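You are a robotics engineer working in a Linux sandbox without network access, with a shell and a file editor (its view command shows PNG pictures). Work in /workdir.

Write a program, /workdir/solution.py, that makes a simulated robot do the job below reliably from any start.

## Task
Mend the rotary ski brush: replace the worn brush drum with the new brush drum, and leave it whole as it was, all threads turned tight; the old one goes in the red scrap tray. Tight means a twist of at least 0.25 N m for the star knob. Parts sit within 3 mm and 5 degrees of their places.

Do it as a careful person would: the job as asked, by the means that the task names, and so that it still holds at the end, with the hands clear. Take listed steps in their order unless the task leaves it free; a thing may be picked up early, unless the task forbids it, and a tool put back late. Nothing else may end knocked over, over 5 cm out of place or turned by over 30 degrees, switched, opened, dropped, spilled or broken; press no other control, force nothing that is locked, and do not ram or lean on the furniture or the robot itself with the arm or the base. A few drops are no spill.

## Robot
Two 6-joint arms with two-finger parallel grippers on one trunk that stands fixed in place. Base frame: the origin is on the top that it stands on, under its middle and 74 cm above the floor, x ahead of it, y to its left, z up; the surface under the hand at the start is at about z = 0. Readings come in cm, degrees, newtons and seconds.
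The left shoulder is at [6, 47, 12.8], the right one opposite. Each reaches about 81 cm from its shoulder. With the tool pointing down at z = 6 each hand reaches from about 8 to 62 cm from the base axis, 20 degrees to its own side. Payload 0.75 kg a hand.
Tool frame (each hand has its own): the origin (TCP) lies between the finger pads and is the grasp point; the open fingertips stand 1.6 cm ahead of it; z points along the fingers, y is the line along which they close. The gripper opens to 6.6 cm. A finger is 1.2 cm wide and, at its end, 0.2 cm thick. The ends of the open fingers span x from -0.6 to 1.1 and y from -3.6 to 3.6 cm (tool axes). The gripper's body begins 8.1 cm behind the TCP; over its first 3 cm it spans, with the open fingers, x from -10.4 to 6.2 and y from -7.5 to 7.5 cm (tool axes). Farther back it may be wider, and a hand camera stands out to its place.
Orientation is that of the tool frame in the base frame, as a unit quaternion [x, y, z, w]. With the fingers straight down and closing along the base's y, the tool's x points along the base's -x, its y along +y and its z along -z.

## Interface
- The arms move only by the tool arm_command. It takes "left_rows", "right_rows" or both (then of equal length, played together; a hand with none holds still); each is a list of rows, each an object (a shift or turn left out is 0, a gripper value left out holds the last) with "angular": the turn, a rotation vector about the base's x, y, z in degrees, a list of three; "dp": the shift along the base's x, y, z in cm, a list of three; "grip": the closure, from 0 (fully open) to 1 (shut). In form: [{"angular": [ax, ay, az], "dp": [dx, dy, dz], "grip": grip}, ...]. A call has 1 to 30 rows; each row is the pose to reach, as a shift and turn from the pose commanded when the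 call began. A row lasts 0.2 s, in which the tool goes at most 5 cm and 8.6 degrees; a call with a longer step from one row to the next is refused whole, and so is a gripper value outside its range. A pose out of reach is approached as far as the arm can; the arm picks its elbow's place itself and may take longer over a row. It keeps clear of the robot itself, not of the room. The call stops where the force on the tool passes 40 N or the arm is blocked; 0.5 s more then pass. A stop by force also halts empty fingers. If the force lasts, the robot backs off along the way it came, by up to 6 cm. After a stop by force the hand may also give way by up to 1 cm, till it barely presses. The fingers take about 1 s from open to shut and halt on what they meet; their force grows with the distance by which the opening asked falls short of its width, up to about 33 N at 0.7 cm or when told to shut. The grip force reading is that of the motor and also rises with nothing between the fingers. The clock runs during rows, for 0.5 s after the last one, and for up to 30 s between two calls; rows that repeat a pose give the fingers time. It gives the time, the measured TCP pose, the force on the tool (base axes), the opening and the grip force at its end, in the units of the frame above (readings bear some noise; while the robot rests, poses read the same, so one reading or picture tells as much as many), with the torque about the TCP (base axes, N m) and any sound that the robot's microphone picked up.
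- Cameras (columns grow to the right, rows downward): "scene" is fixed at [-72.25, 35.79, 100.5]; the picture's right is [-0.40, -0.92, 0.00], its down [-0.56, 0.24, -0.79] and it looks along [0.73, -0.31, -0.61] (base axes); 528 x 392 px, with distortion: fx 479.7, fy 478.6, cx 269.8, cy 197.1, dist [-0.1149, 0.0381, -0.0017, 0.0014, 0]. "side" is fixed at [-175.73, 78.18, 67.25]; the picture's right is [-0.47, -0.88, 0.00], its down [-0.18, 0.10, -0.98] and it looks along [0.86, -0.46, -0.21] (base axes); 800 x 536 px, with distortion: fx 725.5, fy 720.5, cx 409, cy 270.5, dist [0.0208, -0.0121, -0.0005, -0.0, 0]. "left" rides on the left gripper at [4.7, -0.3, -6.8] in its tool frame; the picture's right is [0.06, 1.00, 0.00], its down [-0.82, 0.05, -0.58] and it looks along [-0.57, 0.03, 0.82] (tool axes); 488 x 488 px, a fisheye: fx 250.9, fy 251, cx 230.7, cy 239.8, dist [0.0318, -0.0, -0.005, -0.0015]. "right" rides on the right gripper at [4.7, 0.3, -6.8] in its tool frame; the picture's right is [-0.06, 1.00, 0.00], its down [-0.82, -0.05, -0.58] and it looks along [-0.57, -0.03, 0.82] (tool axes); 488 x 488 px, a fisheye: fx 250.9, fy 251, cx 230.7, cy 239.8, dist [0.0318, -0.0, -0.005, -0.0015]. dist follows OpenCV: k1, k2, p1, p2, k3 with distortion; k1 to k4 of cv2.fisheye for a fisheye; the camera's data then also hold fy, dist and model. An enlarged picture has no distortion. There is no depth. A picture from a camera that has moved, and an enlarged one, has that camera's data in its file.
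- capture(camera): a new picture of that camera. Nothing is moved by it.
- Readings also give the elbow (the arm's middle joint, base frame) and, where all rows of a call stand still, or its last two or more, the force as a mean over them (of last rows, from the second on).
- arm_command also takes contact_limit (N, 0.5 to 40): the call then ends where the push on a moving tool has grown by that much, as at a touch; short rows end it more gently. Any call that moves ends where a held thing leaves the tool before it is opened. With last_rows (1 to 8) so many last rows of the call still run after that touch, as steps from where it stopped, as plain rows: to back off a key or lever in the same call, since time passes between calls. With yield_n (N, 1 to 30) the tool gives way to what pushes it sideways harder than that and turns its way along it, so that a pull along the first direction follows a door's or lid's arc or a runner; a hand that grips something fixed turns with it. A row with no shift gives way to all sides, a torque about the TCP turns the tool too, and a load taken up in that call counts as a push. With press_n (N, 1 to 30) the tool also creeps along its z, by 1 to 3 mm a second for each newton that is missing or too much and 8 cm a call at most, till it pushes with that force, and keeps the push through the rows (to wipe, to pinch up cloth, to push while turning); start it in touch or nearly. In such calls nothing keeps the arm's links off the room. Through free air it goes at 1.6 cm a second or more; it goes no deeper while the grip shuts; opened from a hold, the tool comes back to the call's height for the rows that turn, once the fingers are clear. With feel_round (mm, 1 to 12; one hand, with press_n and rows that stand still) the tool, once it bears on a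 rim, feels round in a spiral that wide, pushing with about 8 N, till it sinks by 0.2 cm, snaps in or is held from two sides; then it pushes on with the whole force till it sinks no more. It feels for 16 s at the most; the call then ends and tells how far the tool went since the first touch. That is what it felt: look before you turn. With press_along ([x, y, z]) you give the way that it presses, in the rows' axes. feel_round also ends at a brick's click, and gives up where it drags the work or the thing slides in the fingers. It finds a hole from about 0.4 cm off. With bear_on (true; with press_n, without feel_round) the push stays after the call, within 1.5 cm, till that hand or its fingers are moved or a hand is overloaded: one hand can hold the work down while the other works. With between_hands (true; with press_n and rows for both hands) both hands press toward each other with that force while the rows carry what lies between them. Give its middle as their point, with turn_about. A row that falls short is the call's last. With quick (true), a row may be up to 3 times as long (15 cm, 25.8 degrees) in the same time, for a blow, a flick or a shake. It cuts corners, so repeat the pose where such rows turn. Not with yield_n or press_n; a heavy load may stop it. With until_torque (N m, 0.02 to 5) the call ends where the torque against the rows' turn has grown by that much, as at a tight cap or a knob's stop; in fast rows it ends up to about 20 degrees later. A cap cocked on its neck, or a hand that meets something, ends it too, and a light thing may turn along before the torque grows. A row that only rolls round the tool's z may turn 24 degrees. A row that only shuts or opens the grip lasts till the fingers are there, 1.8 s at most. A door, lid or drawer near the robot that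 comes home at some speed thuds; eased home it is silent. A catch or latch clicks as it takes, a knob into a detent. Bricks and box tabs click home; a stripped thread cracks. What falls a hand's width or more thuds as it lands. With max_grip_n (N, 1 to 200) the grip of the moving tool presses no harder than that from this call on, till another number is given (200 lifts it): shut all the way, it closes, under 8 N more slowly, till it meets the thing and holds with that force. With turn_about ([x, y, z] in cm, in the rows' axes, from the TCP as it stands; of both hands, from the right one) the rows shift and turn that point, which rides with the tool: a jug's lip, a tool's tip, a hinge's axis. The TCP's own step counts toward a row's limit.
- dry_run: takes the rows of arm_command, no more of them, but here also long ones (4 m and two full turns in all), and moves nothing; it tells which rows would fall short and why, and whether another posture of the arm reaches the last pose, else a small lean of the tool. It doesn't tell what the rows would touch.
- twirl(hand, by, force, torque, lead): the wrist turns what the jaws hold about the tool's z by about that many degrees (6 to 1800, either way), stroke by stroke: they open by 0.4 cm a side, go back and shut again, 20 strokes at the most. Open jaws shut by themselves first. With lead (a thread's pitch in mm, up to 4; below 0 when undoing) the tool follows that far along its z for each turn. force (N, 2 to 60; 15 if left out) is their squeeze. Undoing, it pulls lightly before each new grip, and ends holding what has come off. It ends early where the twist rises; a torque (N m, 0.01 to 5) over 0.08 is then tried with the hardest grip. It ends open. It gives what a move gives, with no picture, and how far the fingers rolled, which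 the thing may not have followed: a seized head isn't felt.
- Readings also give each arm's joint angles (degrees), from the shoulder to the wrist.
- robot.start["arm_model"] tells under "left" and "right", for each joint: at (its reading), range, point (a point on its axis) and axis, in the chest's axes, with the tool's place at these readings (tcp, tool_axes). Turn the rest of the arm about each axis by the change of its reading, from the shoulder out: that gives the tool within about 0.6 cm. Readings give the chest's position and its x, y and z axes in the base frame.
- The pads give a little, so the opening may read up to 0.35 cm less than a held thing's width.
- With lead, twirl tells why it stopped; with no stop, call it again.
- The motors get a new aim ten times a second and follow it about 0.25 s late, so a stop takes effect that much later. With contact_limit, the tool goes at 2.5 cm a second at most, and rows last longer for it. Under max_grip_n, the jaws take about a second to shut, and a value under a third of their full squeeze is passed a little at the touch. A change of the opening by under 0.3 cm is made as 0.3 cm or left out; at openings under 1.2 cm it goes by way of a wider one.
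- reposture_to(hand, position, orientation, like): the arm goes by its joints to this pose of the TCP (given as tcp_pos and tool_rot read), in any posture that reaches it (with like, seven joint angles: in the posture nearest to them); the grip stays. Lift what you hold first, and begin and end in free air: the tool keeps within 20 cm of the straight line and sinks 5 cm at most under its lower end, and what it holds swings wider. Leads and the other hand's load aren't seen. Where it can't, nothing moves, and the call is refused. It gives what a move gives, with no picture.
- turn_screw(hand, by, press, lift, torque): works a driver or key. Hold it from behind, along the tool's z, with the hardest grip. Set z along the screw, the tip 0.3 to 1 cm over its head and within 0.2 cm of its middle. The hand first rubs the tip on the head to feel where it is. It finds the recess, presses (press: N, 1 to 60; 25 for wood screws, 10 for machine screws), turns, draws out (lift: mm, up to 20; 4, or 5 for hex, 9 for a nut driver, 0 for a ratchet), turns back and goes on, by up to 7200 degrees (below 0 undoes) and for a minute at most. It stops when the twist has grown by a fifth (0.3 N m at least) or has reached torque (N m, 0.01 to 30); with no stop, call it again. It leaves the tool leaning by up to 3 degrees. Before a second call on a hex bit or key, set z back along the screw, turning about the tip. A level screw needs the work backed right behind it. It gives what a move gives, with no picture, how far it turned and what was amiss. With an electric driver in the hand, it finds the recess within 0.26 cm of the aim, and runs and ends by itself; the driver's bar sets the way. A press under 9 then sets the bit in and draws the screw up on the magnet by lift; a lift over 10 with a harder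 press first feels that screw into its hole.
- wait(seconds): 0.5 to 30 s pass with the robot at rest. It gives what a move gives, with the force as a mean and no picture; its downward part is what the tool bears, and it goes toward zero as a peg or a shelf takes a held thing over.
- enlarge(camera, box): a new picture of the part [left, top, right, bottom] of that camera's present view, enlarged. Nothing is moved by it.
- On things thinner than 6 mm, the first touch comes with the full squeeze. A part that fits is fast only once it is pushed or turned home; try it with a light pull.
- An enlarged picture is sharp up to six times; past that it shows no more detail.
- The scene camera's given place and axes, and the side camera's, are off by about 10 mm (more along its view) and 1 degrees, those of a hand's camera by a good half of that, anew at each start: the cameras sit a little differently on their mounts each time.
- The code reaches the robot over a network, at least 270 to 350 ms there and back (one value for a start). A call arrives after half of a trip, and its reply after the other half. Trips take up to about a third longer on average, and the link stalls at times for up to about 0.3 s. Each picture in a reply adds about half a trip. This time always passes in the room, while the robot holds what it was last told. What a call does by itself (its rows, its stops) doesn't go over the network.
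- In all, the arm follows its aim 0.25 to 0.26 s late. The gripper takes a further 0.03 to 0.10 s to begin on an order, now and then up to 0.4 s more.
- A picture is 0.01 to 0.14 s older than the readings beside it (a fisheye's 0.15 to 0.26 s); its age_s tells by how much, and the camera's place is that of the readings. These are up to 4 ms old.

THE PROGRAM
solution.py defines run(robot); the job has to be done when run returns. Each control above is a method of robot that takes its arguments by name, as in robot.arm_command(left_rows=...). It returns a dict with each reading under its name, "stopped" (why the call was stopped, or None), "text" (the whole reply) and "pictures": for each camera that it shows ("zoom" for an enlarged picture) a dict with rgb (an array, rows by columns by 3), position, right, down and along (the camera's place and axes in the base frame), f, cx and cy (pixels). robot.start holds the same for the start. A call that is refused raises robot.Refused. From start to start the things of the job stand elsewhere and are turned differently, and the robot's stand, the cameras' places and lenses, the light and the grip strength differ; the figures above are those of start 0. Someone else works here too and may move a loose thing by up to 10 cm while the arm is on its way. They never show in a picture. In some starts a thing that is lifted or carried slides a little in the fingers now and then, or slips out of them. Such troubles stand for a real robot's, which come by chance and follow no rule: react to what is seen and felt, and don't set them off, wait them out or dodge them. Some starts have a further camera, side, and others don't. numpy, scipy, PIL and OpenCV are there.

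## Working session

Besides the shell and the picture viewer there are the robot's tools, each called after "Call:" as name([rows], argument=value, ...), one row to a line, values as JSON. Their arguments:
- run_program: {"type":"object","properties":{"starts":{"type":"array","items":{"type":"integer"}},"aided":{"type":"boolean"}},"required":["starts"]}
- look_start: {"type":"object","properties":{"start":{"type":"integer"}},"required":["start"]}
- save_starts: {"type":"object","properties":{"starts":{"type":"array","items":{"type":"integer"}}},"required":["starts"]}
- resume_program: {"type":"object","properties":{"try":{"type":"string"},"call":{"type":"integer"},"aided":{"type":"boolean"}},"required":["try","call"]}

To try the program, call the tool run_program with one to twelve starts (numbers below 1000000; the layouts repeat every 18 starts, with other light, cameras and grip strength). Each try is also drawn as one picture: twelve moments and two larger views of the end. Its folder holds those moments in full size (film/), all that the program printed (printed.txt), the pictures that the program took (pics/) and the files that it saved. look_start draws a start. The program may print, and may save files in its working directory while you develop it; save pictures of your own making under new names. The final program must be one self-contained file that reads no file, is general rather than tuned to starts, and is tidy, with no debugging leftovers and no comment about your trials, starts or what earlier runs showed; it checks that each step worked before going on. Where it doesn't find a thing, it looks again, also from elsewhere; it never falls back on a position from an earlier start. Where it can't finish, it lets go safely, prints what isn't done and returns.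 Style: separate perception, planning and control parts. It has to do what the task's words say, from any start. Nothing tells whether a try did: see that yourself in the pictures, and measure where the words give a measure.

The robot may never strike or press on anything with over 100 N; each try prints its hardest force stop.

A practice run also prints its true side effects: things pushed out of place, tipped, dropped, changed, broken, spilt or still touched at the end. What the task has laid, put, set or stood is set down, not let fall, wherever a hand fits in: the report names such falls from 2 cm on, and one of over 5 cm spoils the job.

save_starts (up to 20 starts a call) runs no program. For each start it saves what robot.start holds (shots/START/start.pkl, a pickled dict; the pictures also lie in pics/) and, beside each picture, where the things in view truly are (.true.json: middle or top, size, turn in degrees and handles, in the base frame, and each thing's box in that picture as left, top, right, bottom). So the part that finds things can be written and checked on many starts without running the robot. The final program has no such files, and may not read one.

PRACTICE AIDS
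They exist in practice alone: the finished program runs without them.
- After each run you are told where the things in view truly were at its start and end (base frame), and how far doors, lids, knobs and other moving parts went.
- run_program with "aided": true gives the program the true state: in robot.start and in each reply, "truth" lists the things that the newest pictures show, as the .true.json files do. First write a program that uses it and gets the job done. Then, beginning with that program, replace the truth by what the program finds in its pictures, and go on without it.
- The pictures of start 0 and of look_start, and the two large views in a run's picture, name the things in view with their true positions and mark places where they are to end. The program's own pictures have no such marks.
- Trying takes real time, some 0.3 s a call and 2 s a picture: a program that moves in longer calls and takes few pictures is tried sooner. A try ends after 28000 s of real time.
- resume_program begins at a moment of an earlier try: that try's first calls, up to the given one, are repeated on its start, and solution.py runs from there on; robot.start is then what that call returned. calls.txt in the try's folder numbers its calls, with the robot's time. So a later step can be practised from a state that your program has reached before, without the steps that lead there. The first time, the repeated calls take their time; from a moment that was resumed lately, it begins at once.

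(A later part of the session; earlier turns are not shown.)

```bash
cd /workdir; cat src/70_job.py
```

```text
# =============================================================================
# Control: looking about
# =============================================================================

SURVEY = (((38, -40, 32), -90), ((33, -22, 32), -70), ((15, -22, 30), -30))         # TCP, azimuth of the wrist
WIDER_SURVEY = (((22, -8, 32), -40), ((48, -22, 32), -110), ((42, -52, 32), -110), ((24, -36, 32), -60))
STATIONS = ((0, 24, 0, 38), (6, 21, -56, 35), (0, 18, -31, 42), (12, 22, -10, 42),  # how far back, height,
            (6, 19, 0, 20), (0, 19, 0, 55), (0, 18, 29, 42), (0, 18, 0, 38))        # swing of the wrist, lean


class Scout:
    """Takes the camera to things and keeps the table's record of them true."""

    def __init__(self, arm, table, planner):
        self.arm, self.table, self.planner = arm, table, planner
        self.pictures = [arm.lens.picture]
        self.stand_in_doubt = False

    def travel(self, target, opening=None):
        self.arm.follow(self.planner.route(target), opening)

    def tour(self, stops):
        for position, azimuth in stops:
            self.travel(hand_pose(position, azimuth, 35))
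            yield self.arm.look()

    def sight(self, thing, place, **leeway):
        """The thing's pose as it is seen from here, near place, or None."""
        view = self.arm.look_at(apply(place, thing.face * UP), thing.radius + leeway["reach"] + 0.3)
        return sight(view, thing, place, **leeway)

    def get_bearings(self):
        """Maps the top, finds the things on it, and calibrates the arm against the brush."""
        if not (calibrate_mount(self.arm, self.pictures[0]) or calibrate_mount(self.arm, self.arm.look().picture)):
            self.arm.mount = self.arm.stated_mount
        self.pictures += [view.picture for view in self.tour(SURVEY if len(self.pictures) == 1 else WIDER_SURVEY)]
        self.table.places.clear()
        self.read_survey(STAND, NEW_DRUM, TRAY)
        self.calibrate()
        self.read_survey(NEW_DRUM, TRAY)

    def read_survey(self, *things):
        views = [self.arm.view(picture) for picture in self.pictures]
        self.table.map_bare(views)
        for thing in things:
            self.record(thing, find_thing(self.looks_of(thing), views, self.table))
        self.table.map_clutter()

    def looks_of(self, thing):
        return WHOLE_BRUSH if thing is STAND and GUARD in self.table.stack else thing

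    def record(self, thing, place):
        if place is None:
            raise Mishap(f"the {thing.name} is not to be seen")
        if thing is STAND and STAND in self.table.places:       # its plate looks the same after half a turn
            last = yaw_of(self.table.places[STAND])
            place = upright(place[:3, 3], last + wrap(yaw_of(place) - last, 180))
        self.table.places[thing] = place

    def calibrate(self):
        arm, planner, brush, sightings = self.arm, self.planner, self.table.places[STAND], []
        middle, _ = planner.strokes(brush[:3, 3] + 18 * UP)
        for back, height, swing, lean in STATIONS:
            stations = [hand_pose(brush[:3, 3] + height * UP + far * heading(middle + swing), middle + swing, lean)
                        for far in back + np.array([0, 1.5, 3, 5])]
            for station in [tool for tool in stations if planner.freedom(tool) > 1 and planner.room(tool) > 0][:1]:
                self.travel(station)
                view = arm.look_at(apply(brush, 6 * UP), 10.5 if sightings else 13)
                seen = sight(view, WHOLE_BRUSH, brush, reach=3 if sightings else 6, rise=1.6, turn=6, tilt=(5, 5))
                if seen is not None:
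                    sightings.append((view.joints, inverse(view.camera) @ seen))
                    brush = upright(apply(seen, SHAFT_TIP * UP) - SHAFT_TIP * UP, yaw_of(seen))
        self.record(STAND, calibrate_joints(arm, sightings) if len(sightings) >= 4 else None)

    def search(self, thing):
        """Looks for a thing that is not where it was: from above that place, then from all over."""
        last, looks, ruled_out = self.table.places[thing], self.looks_of(thing), []
        self.travel(self.planner.viewpoint(last, back=10 * bool(self.arm.load), height=28))
        for view in itertools.chain([self.arm.look()], self.tour(SURVEY + WIDER_SURVEY)):
            ruled_out.clear()
            while len(ruled_out) < 2 and (place := find_thing(looks, [view], self.table, ruled_out)) is not None:
                seen = self.sight(thing, place, reach=1.5, rise=0.4 * isinstance(thing, Part), turn=12)
                if seen is not None:
                    return self.record(thing, seen)
                ruled_out.append(place)
        if isinstance(thing, Part):
            del self.table.places[thing]
        self.record(thing, None)

    def refresh(self, thing, **leeway):
        """Brings the record of a thing up to date. Tells whether it was about where it had been."""
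        place = self.table.places[thing]
        seen = self.sight(thing, place, reach=2.2, **leeway)
        if seen is None:
            self.search(thing)
            return False
        self.record(thing, seen)
        return apart(seen, place) < 1.2 and abs(wrap(yaw_of(seen) - yaw_of(place), thing.period or 360)) < 8

    def look_past_load(self, thing):
        height = max(20, 15 + self.arm.load.grasp)
        self.travel(self.planner.viewpoint(self.table.places[thing], back=16, height=height))

    def check_stand(self):
        """With a part in the hand, sees that the stand is still in its place, unless a doubt has just been settled."""
        if self.stand_in_doubt:
            self.stand_in_doubt = False
            return
        stack = self.table.stack
        top, place = (stack[-1], self.table.seat(stack[-1])) if stack else (STAND, self.table.places[STAND])
        self.look_past_load(STAND)
        seen = self.sight(top, place, reach=1.5, turn=12)
        self.stand_in_doubt = seen is None or apart(seen, place) > 0.8
        if self.stand_in_doubt:
            raise Mishap("the stand is not seen where it was")

    def inspect(self, thing):
        """Measures the stand or the tray from right above it."""
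        for _ in range(4):
            self.travel(self.planner.viewpoint(self.table.places[thing], back=0, height=18.5), FULL_OPENING)
            if self.refresh(thing, turn=12):
                return
        raise Mishap(f"the {thing.name} cannot be measured")

    def seated(self, part):
        """The part's pose on the shaft, or None if it is not seen in its seat."""
        self.inspect(STAND)
        seat = self.table.seat(part)
        seen = self.sight(part, seat, reach=0.5, rise=0.8)
        return seen if seen is not None and apart(seen, seat) < 0.4 and abs(seen[2, 3] - part.seat) < 0.8 else None

    def approach(self, part):
        """Brings the hand over a part on the top, till it sees it there. Gives the pose to grasp it in."""
        for _ in range(6):
            place, tool = self.table.places[part], self.planner.picking_up(part)
            self.travel(moved(tool, 4.5 * UP), FULL_OPENING)
            if self.refresh(part, rise=0.8):
                return self.table.places[part] @ inverse(place) @ tool
        raise Mishap(f"the {part.name} cannot be made out")

    def measure_hold(self):
        """Sees how the part now sits in the fingers, for it may have slid. Only a tall one shows a tilt."""
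        arm, part = self.arm, self.arm.load
        view = arm.look_at(apply(arm.pose @ arm.hold, part.face * UP), part.radius + 1, through_load=True)
        seen = sight(view, part, view.tool @ arm.hold, reach=0.8, rise=1.2, turn=12, tilt=(5 * (part.face > 5), 0))
        if seen is None:
            raise Mishap(f"the {part.name} sits badly in the fingers")
        arm.hold = inverse(view.tool) @ seen


# =============================================================================
# Control: handling the parts
# =============================================================================

class Handler:
    """Takes parts off the shaft or the top, and puts them there."""

    def __init__(self, scout):
        self.scout, self.arm, self.table, self.planner = scout, scout.arm, scout.table, scout.planner

    def grasp(self, part, place, tool):
        """From above, takes hold of the part at place and lifts it a little."""
        arm = self.arm
        arm.go(moved(tool, 2.6 * UP), part.width + 2.2)
        if arm.lower([moved(tool, height * UP) for height in (1.5, 0.7, 0)]) and arm.height > tool[2, 3] + 0.6:
            raise Mishap(f"the fingers met something over the {part.name}")
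        arm.grip(0)
        if abs(arm.opening - part.width) > 0.5:
            raise Mishap(f"the fingers missed the {part.name}")
        self.lift(part, place)

    def lift(self, part, place):
        arm, table = self.arm, self.table
        arm.load, arm.hold = part, inverse(arm.pose) @ place
        table.places.pop(part, None)
        if part in table.stack:
            table.stack.remove(part)
        arm.go(moved(arm.goal, 1.5 * UP))

    def lift_over_shaft(self):
        foot = (self.arm.pose @ self.arm.hold)[2, 3]
        self.arm.go(moved(self.arm.goal, max(0, SHAFT_TIP + 2 - foot) * UP))

    def take_off(self, part):
        seen = self.scout.seated(part)
        if seen is None:
            raise Mishap(f"the {part.name} is not seen on the shaft")
        tool = self.planner.taking_off(part)
        self.scout.travel(at_height(tool, max(tool[2, 3] + 3, SHAFT_TIP + 2)))
        self.grasp(part, upright(self.table.seat(part)[:3, 3], yaw_of(seen)), tool)
        self.lift_over_shaft()

    def pick_up(self, part):
        tool = self.scout.approach(part)
        self.grasp(part, self.table.places[part], tool)

    def let_go(self):
        arm, part = self.arm, self.arm.load
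        arm.ease()
        arm.load = None
        arm.go(moved(arm.goal, 4.5 * UP), part.width + 1.1)

    def set_down(self, tool):
        """Stands the held part where it would be with the hand in this pose, feeling for the ground."""
        arm, part = self.arm, self.arm.load
        position = (tool @ arm.hold)[:3, 3]
        self.scout.travel(moved(tool, 3 * UP))
        self.scout.measure_hold()
        tool = putting(arm.hold, position, azimuth_of(tool))
        arm.go(moved(tool, 1.4 * UP))
        if not arm.lower(line(arm.goal, moved(tool, -1.8 * UP), 0.4)):
            raise Mishap(f"there is nothing under the {part.name}")
        place = arm.pose @ arm.hold
        self.table.places[part] = upright(place[:3, 3], yaw_of(place))
        self.let_go()
        self.scout.refresh(part, rise=0.8)

    def park(self):
        self.set_down(self.planner.parking(self.arm.load, self.arm.hold))

    def hover_over_shaft(self, tool):
        """Holds the part's bore just over the shaft. Gives the hand's pose with the part in its seat."""
        arm, part = self.arm, self.arm.load
        self.scout.check_stand()
        self.scout.travel(moved(tool, (SHAFT_TIP + 2 - part.seat) * UP))
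        self.scout.measure_hold()
        if part.key:
            tool = min(self.planner.seatings(part, arm.hold), key=lambda end: abs(wrap(azimuth_of(end) - azimuth_of(tool))))
        else:
            tool = putting(arm.hold, self.table.seat(part)[:3, 3], azimuth_of(tool))
        if self.planner.freedom(tool) < 0.5:
            raise Mishap(f"the {part.name} sits too crookedly in the fingers")
        arm.settle(moved(tool, (SHAFT_TIP + 0.5 - part.seat - part.bore) * UP))
        return tool

    def put_on(self):
        """Slides the held part down the shaft to its seat."""
        arm, part = self.arm, self.arm.load
        tool = self.hover_over_shaft(self.planner.seating(part, arm.hold))
        entered = moved(tool, (SHAFT_TIP - 0.7 - part.seat - part.bore) * UP)
        near = moved(tool, 0.8 * UP)
        way = line(arm.goal, entered, 0.41) + line(entered, near, 1.0) + line(near, moved(tool, -1.2 * UP), 0.41)
        for _ in range(3):
            if not arm.lower(way):
                raise Mishap(f"the {part.name} missed the shaft")
            if arm.height < tool[2, 3] + 0.8:
                self.table.stack.append(part)
                self.let_go()
                return
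            arm.feel_for_hole()
        raise Mishap(f"the {part.name} does not go onto the shaft")


# =============================================================================
# Control: turning the knob
# =============================================================================

UNDO, TIGHTEN = 1, -1
LEAD = 0.125 / 360              # cm to the degree
THREAD = 0.72                   # how far the knob is from its seat when it leaves the thread
JAWS_APART = 5.4
TIGHT = 0.42                    # N m: well over what is asked, and under what turns the whole stand


class Turner:
    """Turns the knob a sixth of a turn at a time, by swinging the hand round the shaft."""

    def __init__(self, handler):
        self.handler, self.scout, self.arm, self.table = handler, handler.scout, handler.arm, handler.table
        self.undone = 0.0           # degrees from tight
        self.idle_twists = []       # what the twist reads while the knob runs freely
        self.axis = self.yaw = self.middle = self.lean = None

    @property
    def knob(self):
        return upright(np.r_[self.axis, KNOB.seat + np.clip(self.undone * LEAD, 0, THREAD)], self.yaw)

    def tool(self, azimuth):
        return hand_pose(apply(self.knob, KNOB.grasp * UP), azimuth, self.lean)

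    def arc(self, first, last, step=7.5):
        count = int(np.ceil(abs(last - first) / step - 0.3)) or 1
        return [self.tool(azimuth) for azimuth in np.linspace(first, last, count + 1)[1:]]

    def span(self, way):
        """The azimuths at which the next stroke begins, square to the knob's flats, and ends."""
        last = self.middle + 30 * way
        return last - way * ((way * (last - self.yaw) - 4) % 60 + 4), last

    def note(self, seen):
        if seen is None:
            raise Mishap("the knob is not seen on the shaft")
        self.axis, self.yaw = seen[:2, 3], yaw_of(seen)

    def reach(self, way):
        """Puts the open jaws round the knob."""
        self.scout.inspect(STAND)
        self.note(self.scout.sight(KNOB, moved(self.table.seat(KNOB), THREAD / 2 * UP), reach=0.6, rise=0.8))
        self.middle, self.lean = self.handler.planner.strokes(apply(self.knob, KNOB.grasp * UP))
        tool = self.tool(self.span(way)[0])
        self.scout.travel(moved(tool, 3 * UP))
        self.arm.go(tool, JAWS_APART)

    def turn(self, first, last, opening=None):
        self.arm.follow(self.arc(first, last), opening, free=False)
        if abs(self.arm.opening - KNOB.width) > 0.3:
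            raise Mishap("the fingers missed the knob")
        self.undone += last - first
        self.yaw = last

    def swing_back(self, way, look):
        self.arm.follow(self.arc(self.yaw, self.span(way)[0]), JAWS_APART)
        if look:
            self.note(self.scout.sight(KNOB, self.knob, reach=0.6, rise=0.4, turn=12))
            self.arm.go(self.tool(self.span(way)[0]))

    def take_off(self):
        self.reach(UNDO)
        for count in range(1, 50):
            self.turn(*self.span(UNDO), opening=0)
            if self.undone * LEAD > THREAD - 0.07 and self.arm.rises():
                self.handler.lift(KNOB, at_height(self.knob, self.arm.height - KNOB.grasp))
                return
            self.swing_back(UNDO, look=count % 8 == 1)
        raise Mishap("the knob does not come off")

    def start_thread(self):
        """Sets the held knob on the shaft and turns it till a light pull shows that it has caught."""
        arm, seat = self.arm, self.table.seat(KNOB)
        self.axis = seat[:2, 3]
        self.middle, self.lean = self.handler.planner.strokes(apply(seat, (KNOB.grasp + THREAD) * UP))
        tool = self.handler.hover_over_shaft(putting(arm.hold, seat[:3, 3], self.middle + 25))
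        if not arm.lower(line(arm.goal, moved(tool, -0.3 * UP), 0.3)):
            raise Mishap("the knob missed the shaft")
        pressing = at_height(tool, arm.height - 0.3)
        arm.follow([swung(pressing, seat[:3, 3], -turn) for turn in np.linspace(7, 50, 7)], free=False)
        if arm.rises():
            raise Mishap("the knob's thread did not catch")
        self.yaw = yaw_of(arm.pose @ arm.hold)
        self.undone = min(self.undone, THREAD / LEAD + 90) - 50
        self.table.stack.append(KNOB)
        self.handler.let_go()

    def tighten(self):
        """Runs the knob down, the last turns in small steps, till its twist has grown by TIGHT."""
        self.reach(TIGHTEN)
        for count in itertools.count(1):
            if self.creep() if self.undone < 240 and self.idle_twists else self.run_down():
                break
            if self.undone < -900:
                raise Mishap("the knob does not get tight")
            self.swing_back(TIGHTEN, look=count % 8 == 1)
        self.arm.go(moved(self.arm.goal, 4 * UP), JAWS_APART)

    def added_twist(self):
        return self.arm.twist - np.median(self.idle_twists)

    def run_down(self):
        """One whole stroke. Tells whether the knob got tight in it."""
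        self.turn(*self.span(TIGHTEN), opening=0)
        self.idle_twists.append(self.arm.twist)
        return self.added_twist() > TIGHT

    def creep(self):
        """The same in small steps. A twist that stays high but grows no more is all that the stand will bear."""
        first, last = self.span(TIGHTEN)
        self.arm.grip(0)
        twists = [0]
        while first > last:
            step = min(first - last, 12 if twists[-1] < 0.12 else 5)
            self.turn(first, first - step)
            first -= step
            twists.append(self.added_twist())
            if twists[-1] > TIGHT or min(twists[-4:]) > 0.75 * TIGHT:
                return True
        return False


# =============================================================================
# The job
# =============================================================================

class Job:
    """The steps of the repair. Each can be begun anew from whatever a mishap has left."""

    def __init__(self, robot):
        self.robot = robot
        self.arm, self.table = Arm(robot), Table()
        self.planner = Planner(self.arm, self.table)
        self.scout = Scout(self.arm, self.table, self.planner)
        self.handler = Handler(self.scout)
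        self.turner = Turner(self.handler)

    def steps(self):
        return [("find the things", self.scout.get_bearings),
                ("take off the star knob", lambda: self.remove(KNOB)),
                ("take off the dust guard", lambda: self.remove(GUARD)),
                ("take off the clamp disc", lambda: self.remove(DISC)),
                ("put the worn drum in the scrap tray", self.scrap),
                ("fit the new drum", lambda: self.fit(NEW_DRUM)),
                ("fit the clamp disc", lambda: self.fit(DISC)),
                ("fit the dust guard", lambda: self.fit(GUARD)),
                ("tighten the star knob", self.screw_on),
                ("check that the worn drum is in the tray", self.scrap)]

    def fetch(self, part):
        if part not in self.table.stack:
            self.handler.pick_up(part)
        elif part is KNOB:
            self.turner.take_off()
        else:
            self.handler.take_off(part)

    def remove(self, part):
        if part in self.table.stack:
            self.fetch(part)
            self.handler.park()

    def in_tray(self):
        places = self.table.places
        return WORN_DRUM in places and block_distance(places[WORN_DRUM][:3, 3], places[TRAY], (*TRAY.size[:3], 9)) < -2.5

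    def scrap(self):
        if not self.in_tray():
            self.fetch(WORN_DRUM)
            self.scout.look_past_load(TRAY)
            self.scout.refresh(TRAY, turn=12)
            self.handler.set_down(self.planner.choose(*self.planner.tray_poses(self.arm.hold), "reach into the tray"))
        self.scout.inspect(TRAY)
        self.scout.refresh(WORN_DRUM, rise=0.8)
        if not self.in_tray():
            raise Mishap("the worn drum is not in the tray")

    def fit(self, part):
        if part not in self.table.stack:
            self.fetch(part)
            self.handler.put_on()
        seen = self.scout.seated(part)
        if seen is None:
            self.table.stack.remove(part)
            raise Mishap(f"the {part.name} is not in its seat")
        if part is GUARD and self.askew(seen) > 2.5:
            self.fetch(part)
            raise Mishap("the dust guard is askew")

    def askew(self, guard):
        return abs(wrap(yaw_of(guard) - yaw_of(self.table.places[STAND])))

    def screw_on(self):
        if KNOB not in self.table.stack:
            self.fit(GUARD)
            self.fetch(KNOB)
            self.turner.start_thread()
        self.turner.tighten()
        guard = self.scout.seated(GUARD)
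        if self.turner.undone > 800 or (guard is not None and self.askew(guard) > 4):
            self.fetch(KNOB)
            raise Mishap("the knob got tight with a part out of its seat")

    def look_for(self, part, where):
        """Finds a part that left the fingers over this place."""
        if apart(where, self.table.places[STAND]) < 2 and self.scout.seated(part) is not None:
            self.table.stack.append(part)
        else:
            self.table.places[part] = at_height(upright(where[:3, 3]), 0)
            self.scout.search(part)

    def recover(self):
        """Gets back to an empty hand in free air, with every part accounted for."""
        arm, table = self.arm, self.table
        if arm.load:
            if apart(arm.pose @ arm.hold, table.places[STAND]) < 5:
                self.handler.lift_over_shaft()
            self.handler.park()
        where = arm.pose
        arm.go(at_height(arm.pose, max(arm.height, 19)), min(arm.opening + 1.5, FULL_OPENING) if arm.opening > 1 else 3)
        arm.grip(FULL_OPENING)
        if NEW_DRUM in table.places or TRAY in table.places:
            for part in (KNOB, GUARD, DISC, WORN_DRUM, NEW_DRUM):
                if part not in table.stack and part not in table.places:
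                    self.look_for(part, where)
            self.scout.inspect(STAND)

    def insist(self, step):
        for attempt in range(5):
            try:
                if attempt:
                    self.recover()
                step()
                return True
            except (Mishap, self.robot.Refused) as trouble:
                print(f"Trouble: {trouble}")
        return False

    def withdraw(self):
        """Sets down whatever is held and takes the hand up and away."""
        if self.arm.load:
            self.recover()
        self.arm.go(at_height(self.arm.pose, max(self.arm.height, 20)), FULL_OPENING)
        self.scout.travel(hand_pose(*SURVEY[0], 35))


def run(robot):
    job = Job(robot)
    steps = job.steps()
    while steps and job.insist(steps[0][1]):
        steps.pop(0)
    job.insist(job.withdraw)
    print("Not done: " + "; ".join(name for name, _ in steps) if steps else "The brush is mended.")
```

```bash
cd /workdir; cat src/10_geometry.py src/50_arm.py src/55_calib.py
```

```text
import itertools
from dataclasses import dataclass

import cv2
import numpy as np
from scipy.ndimage import distance_transform_edt, map_coordinates
from scipy.optimize import least_squares
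from scipy.spatial.transform import Rotation


class Mishap(Exception):
    """A step did not work. It may be tried again."""


# =============================================================================
# Geometry (cm and degrees; a pose is a 4 x 4 matrix)
# =============================================================================

UP = np.array([0.0, 0.0, 1.0])


def rotation(vector):
    return Rotation.from_rotvec(vector, degrees=True).as_matrix()


def turn_of(matrix):
    return Rotation.from_matrix(matrix[:3, :3]).as_rotvec(degrees=True)


def pose(position=(0, 0, 0), axes=None):
    result = np.eye(4)
    result[:3, 3] = position
    if axes is not None:
        result[:3, :3] = axes
    return result


def upright(position, yaw=0.0):
    return pose(position, rotation(yaw * UP))


def nudge(six):
    """The pose of a shift (first three values) and a turn (last three)."""
    return pose(six[:3], rotation(six[3:]))


def gap(target, origin):
    """The shift and turn, in base axes, that lead from origin to target."""
    return np.r_[target[:3, 3] - origin[:3, 3], turn_of(target[:3, :3] @ origin[:3, :3].T)]


def moved(origin, shift=(0, 0, 0), turn=(0, 0, 0)):
    return pose(origin[:3, 3] + shift, rotation(turn) @ origin[:3, :3])


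def swung(origin, pivot, angle):
    """A pose after a turn about the vertical through pivot."""
    return upright(pivot, angle) @ pose(-np.asarray(pivot)) @ origin


def at_height(transform, height):
    return moved(transform, (height - transform[2, 3]) * UP)


def apart(first, second):
    """How far two poses are from each other, seen from above."""
    return np.linalg.norm(first[:2, 3] - second[:2, 3])


def apply(transform, points):
    return np.asarray(points, float) @ transform[:3, :3].T + transform[:3, 3]


def inverse(transform):
    return np.linalg.inv(transform)


def yaw_of(transform):
    return yaw_toward(transform[:3, 0])


def yaw_toward(direction):
    return np.degrees(np.arctan2(direction[1], direction[0]))


def tilt_of(transform):
    return np.degrees(np.arccos(np.clip(transform[2, 2], -1, 1)))


def wrap(angle, period=360.0):
    return (angle + period / 2) % period - period / 2


def heading(azimuth):
    return np.array([np.cos(np.radians(azimuth)), np.sin(np.radians(azimuth)), 0.0])


def leaning(azimuth, lean):
    """Tool axes with the wrist toward azimuth, the jaws level and the camera on top."""
    return rotation(azimuth * UP) @ rotation([0, lean + 180, 0])


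def line(origin, target, step=2.5, turn_step=7.0):
    """Poses on the straight way from origin (left out) to target."""
    way = gap(target, origin)
    count = int(np.ceil(max(np.linalg.norm(way[:3]) / step, np.linalg.norm(way[3:]) / turn_step, 1)))
    return [moved(origin, way[:3] * k / count, way[3:] * k / count) for k in range(1, count + 1)]


class Kinematics:
    """The right arm's chain, from the model that the robot gives."""

    def __init__(self, start):
        model = start["arm_model"]["right"]
        chest = np.array(start["chest position"])
        self.live = [k for k, axis in enumerate(model["axis"]) if any(axis)]
        self.zero = np.array(model["at"])[self.live]
        self.range = np.array(model["range"])[self.live]
        self.axes = np.array(model["axis"])[self.live]
        self.axes /= np.linalg.norm(self.axes, axis=1, keepdims=True)
        self.points = np.array(model["point"])[self.live] + chest
        tool_axes = Rotation.from_matrix(np.array(model["tool_axes"]).T).as_matrix()
        self.tool = pose(np.array(model["tcp"]) + chest, tool_axes)

    def chain(self, joints):
        """The tool's pose, and each joint's axis and point."""
        link = np.eye(4)
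        axes, points = [], []
        turns = rotation(self.axes * (joints - self.zero)[:, None])
        for axis, point, turn in zip(self.axes, self.points, turns):
            axes.append(link[:3, :3] @ axis)
            points.append(link[:3, :3] @ point + link[:3, 3])
            link = link @ pose(point - turn @ point, turn)
        return link @ self.tool, np.array(axes), np.array(points)

    def forward(self, joints):
        return self.chain(joints)[0]

    def jacobian(self, joints):
        tool, axes, points = self.chain(joints)
        return tool, np.vstack([np.radians(np.cross(axes, tool[:3, 3] - points)).T, axes.T])

    def solve(self, target, joints):
        """The joint angles near the given ones that reach target, or None."""
        joints = np.array(joints, float)
        for _ in range(30):
            tool, jacobian = self.jacobian(joints)
            error = gap(target, tool)
            if np.abs(error).max() < 1e-3:
                return joints
            step = np.linalg.solve(jacobian.T @ jacobian + 1e-6 * np.eye(6), jacobian.T @ error)
            joints += step * min(1.0, 25.0 / np.abs(step).max())
        return None

    def posture(self, target):
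        """The joint angles that reach target with the elbow up and the wrist bent down, or None."""
        wrist = apply(target @ inverse(self.tool), self.points[4]) - self.points[0]
        joints = np.array([yaw_toward(wrist), 0, 90, 0, 90, 0])
        straight = self.forward(joints)
        tilt = Rotation.align_vectors([target[:3, 2]], [straight[:3, 2]])[0].as_matrix()
        joints[5] = yaw_of((tilt @ straight[:3, :3]).T @ target[:3, :3]) * np.sign(self.axes[5] @ self.tool[:3, 2])
        joints = self.solve(target, joints)
        return None if joints is None else wrap(joints)


# =============================================================================
# Control: the arm and its camera
# =============================================================================

FULL_OPENING = 6.6
JOINT_SLACK = np.array([0.25, 0.4, 0.5, 0.18, 0.12, 0.22])    # how far friction makes a joint trail its aim
USUAL_SAG = np.array([0, -0.5, -0.5, 0, 0.05, 0])             # how far weight does
JOINT_SCATTER = 0.17                                          # and how unevenly it comes to rest


class Arm:
    """The right arm. All poses that it takes and gives are true ones, as far as it is calibrated."""

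    def __init__(self, robot):
        self.robot = robot
        self.chain = Kinematics(robot.start)
        self.shoulder = self.chain.points[0]
        self.joint_offsets = np.zeros(6)
        self.flange = np.eye(4)
        self.load = None                # the part in the jaws
        self.hold = np.eye(4)           # its pose in the tool's axes
        self.read(robot.start)
        self.sag = USUAL_SAG.copy()
        self.sag_doubt = np.full(6, 0.1)
        self.aim = self.joints + self.sag
        self.goal = self.pose
        self.lens = View(robot.start["pictures"]["right"])
        self.stated_mount = inverse(self.chain.forward(self.joints)) @ self.lens.stated
        self.mount = self.stated_mount

    def read(self, reply):
        self.opening = reply["right_grip_width"]
        self.twist = reply["right_wrist_torque"][2]
        coarse = np.array(reply["right_joint angles"])[self.chain.live]
        tool, jacobian = self.chain.jacobian(coarse)
        self.joints = coarse + np.linalg.pinv(jacobian[:3]) @ (reply["right_tcp_pos"] - tool[:3, 3])

    def pose_at(self, joints):
        return self.chain.forward(joints + self.joint_offsets) @ self.flange

    @property
    def pose(self):
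        return self.pose_at(self.joints)

    @property
    def height(self):
        return self.pose[2, 3]

    def posture(self, target):
        joints = self.chain.posture(target @ inverse(self.flange))
        return None if joints is None else joints - self.joint_offsets

    def joint_path(self, poses):
        path = [self.joints + self.joint_offsets]
        for target in poses:
            path.append(self.chain.solve(target @ inverse(self.flange), path[-1]))
            if path[-1] is None:
                raise Mishap("a pose is out of the arm's reach")
        return np.array(path) - self.joint_offsets

    def sweep(self, origin, target):
        """Poses on the way from origin (left out) to target on which all joints turn evenly."""
        first, last = self.posture(origin), self.posture(target)
        if first is None or last is None:
            raise Mishap("a pose is out of the arm's reach")
        way = [self.pose_at(joints) for joints in np.linspace(first, last, 11)]
        steps = np.array([gap(b, a) for a, b in zip(way, way[1:])]).reshape(-1, 2, 3)
        count = int(np.ceil(10 * (np.linalg.norm(steps, axis=2) / (4, 7)).max() + 1e-6))
        return [self.pose_at(joints) for joints in np.linspace(first, last, count + 1)[1:]]

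    def rows(self, stated_poses):
        origin = self.chain.forward(self.aim)
        return [{"dp": way[:3].tolist(), "angular": way[3:].tolist()} for way in (gap(p, origin) for p in stated_poses)]

    def can_take(self, target):
        """Whether the arm would come down to this pose, and a little nearer, without meeting itself."""
        nearer = moved(target, -0.3 * heading(yaw_toward(target[:3, 3] - self.shoulder)))
        high = [at_height(end, max(20, end[2, 3])) for end in (self.pose, nearer)]
        way = self.joint_path([high[0], *self.sweep(*high)[::3], high[1], nearer])[1:]
        reply = self.robot.dry_run(right_rows=self.rows(self.chain.forward(joints + self.sag) for joints in way))
        return "would fall short" not in reply["text"]

    def play(self, aims, opening=None):
        """Sets the jaws, then takes the joints' aims through the given ones. Tells whether nothing stopped it."""
        steps = [self.chain.forward(self.aim)]
        for aim in aims:
            steps += line(steps[-1], self.chain.forward(aim), 4.8, 8.4)
        steps = steps[opening is None:]
        stopped = False
        while steps and not stopped:
            batch, steps = steps[:30], steps[30:]
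            rows = self.rows(batch)
            if opening is not None:
                rows[0]["grip"] = 1 - min(opening, FULL_OPENING) / FULL_OPENING
            reply = self.robot.arm_command(right_rows=rows)
            self.read(reply)
            self.aim = self.chain.solve(batch[-1], self.joints)
            stopped = bool(reply["stopped"]) or "out of reach" in reply["text"]
        if stopped:
            self.read(self.robot.wait(seconds=1.0))
            self.start_afresh()
        if self.load and self.opening < self.load.width - 0.7:
            part, self.load = self.load, None
            raise Mishap(f"the {part.name} slipped out of the fingers")
        return not stopped

    def start_afresh(self):
        """After a call that ended early, the arm is told to stay where it is."""
        self.aim = self.joints.copy()
        self.sag_doubt += 0.1

    def follow(self, poses, opening=None, free=True):
        """Goes through poses, aiming each joint ahead by as much as it trails.
        From a move through free air it learns how far the joints sag."""
        path = self.joint_path(poses)
        lead = np.clip(self.aim - self.joints - self.sag, -JOINT_SLACK, JOINT_SLACK)
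        aims = []
        for before, after in zip(path, path[1:]):
            share = np.clip(np.abs(after - before) / 0.2, 0, 1)
            lead = lead + share * (np.sign(after - before) * JOINT_SLACK - lead)
            aims.append(after + self.sag + lead)
        self.goal = poses[-1]
        self.sag_doubt += 0.002 + (0.006 * np.ptp(path[:, 1:5], axis=0).max()) ** 2
        if not self.play(aims, opening):
            raise Mishap("the arm was stopped on its way")
        if free:
            telling = np.abs(path[-1] - path[max(-3, -len(path))]) > 0.4
            gain = telling * self.sag_doubt / (self.sag_doubt + JOINT_SCATTER ** 2)
            self.sag += gain * (path[-1] - self.joints)
            self.sag_doubt *= 1 - gain

    def go(self, target, opening=None, free=True):
        self.follow(line(self.pose, target), opening, free)

    def settle(self, target):
        """Comes down to target till the hand is right over its place."""
        for _ in range(3):
            self.go(moved(target, 0.8 * UP))
            self.go(target)
            if apart(self.pose, target) < 0.12:
                break

    def lower(self, poses):
        """Goes down through poses, one at a time, till it meets something. Tells whether it did."""
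        usual = np.clip(self.height - self.goal[2, 3], -0.15, 0.1)
        for target in poses:
            if target[2, 3] < self.height:
                self.follow([target], free=False)
                lag = self.height - target[2, 3]
                if lag > usual + 0.28:
                    return True
                usual += 0.4 * (lag - usual)
        return False

    def ease(self):
        """Stops pressing or pulling."""
        self.go(at_height(self.goal, self.height), free=False)

    def rises(self):
        """Pulls lightly on what the jaws hold. Tells whether that came along; if not, it eases off."""
        start = self.height
        for pull, least in ((0.35, 0.17), (0.9, 0.6)):
            self.go(at_height(self.goal, start + pull), free=False)
            if self.height - start < least:
                self.go(at_height(self.goal, start), free=False)
                return False
        return True

    def feel_for_hole(self):
        self.read(self.robot.arm_command(right_rows=[{}] * 3, press_n=6, press_along=[0, 0, -1], feel_round=5))
        self.start_afresh()
        self.goal = at_height(self.goal, self.height)

    def grip(self, opening):
        self.play([], opening)

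    def view(self, picture, through_load=False):
        """A picture of the hand's camera with its true pose, and with the fingers and the load masked."""
        view = View(picture)
        view.joints = self.chain.posture(view.stated @ inverse(self.stated_mount))
        view.tool = self.pose_at(view.joints)
        view.camera = view.tool @ self.mount
        for side in (1, -1):
            view.hide(apply(view.tool, (np.array(FINGER_CORNERS) + (0, self.opening / 2, 0)) * (1, side, 1)))
        if self.load and not through_load:
            view.hide(apply(view.tool @ self.hold, np.r_[self.load.rim(0), self.load.rim(self.load.face)]))
        return view

    def look(self):
        return self.view(self.robot.capture(camera="right")["pictures"]["right"])

    def look_at(self, point, radius, through_load=False):
        """An enlarged picture of the hand's camera that takes in a ball of this radius about point."""
        self.lens.camera = self.pose @ self.mount
        size = np.array(self.lens.rgb.shape[1::-1])
        angle = np.arctan(radius / np.linalg.norm(point - self.lens.camera[:3, 3]))
        half = np.clip(self.lens.picture["f"] * angle, size.min() / 12, size.min() / 2)
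        centre = np.clip(self.lens.project(point), half, size - half)
        box = [int(round(v)) for v in (*(centre - half), *(centre + half))]
        return self.view(self.robot.enlarge(camera="right", box=box)["pictures"]["zoom"], through_load)


def calibrate_mount(arm, picture):
    """Finds the camera's true seat on the hand from the fingers in its picture. Tells whether it did."""
    view, fingers = View(picture, arm.stated_mount), finger_outline(arm.opening)
    shifts = grid((1.2, 0.1), (1.2, 0.1), (2.1, 0.15)) @ arm.stated_mount[:3, :3].T
    guess, _ = search_pose(view, fingers, np.eye(4), shifts, blur=1.2)
    found, share = fit_pose(view, fingers, guess, (1, 1, 1, 0.2, 0.2, 0.2), (4, 3, 2))
    arm.mount = inverse(found) @ arm.stated_mount
    return share > 0.5


def calibrate_joints(arm, sightings):
    """Finds the joints' offsets from sightings (joint readings, pose in the camera's axes) of the stand.
    Gives the stand's pose, or None if the sightings don't agree."""
    first = arm.pose_at(sightings[0][0]) @ arm.mount @ sightings[0][1]
    tip = pose(SHAFT_TIP * UP)
    scatter = np.repeat([0.05, 0.2], 3)

    def unpack(values):
        arm.joint_offsets = np.r_[0, values[:5]]
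        arm.flange = nudge(values[5:11])
        return upright(np.r_[first[:2, 3], 0] + values[11:14], yaw_of(first) + values[14])

    def misses(values):
        stand = unpack(values)
        errors = [gap(arm.pose_at(joints) @ arm.mount @ seen @ tip, stand @ tip) for joints, seen in sightings]
        return np.r_[(np.array(errors) / scatter).ravel(),
                     values[:5] / 2.0, values[5:8] / 0.05, values[8:11] / 0.5, values[13] / 0.15]

    result = least_squares(misses, np.zeros(15), loss="soft_l1", f_scale=2.0)
    stand = unpack(result.x)
    worst = np.abs(result.fun[:6 * len(sightings)]).reshape(-1, 6).max(1)
    return stand if (worst < 4).sum() >= 4 else None
```

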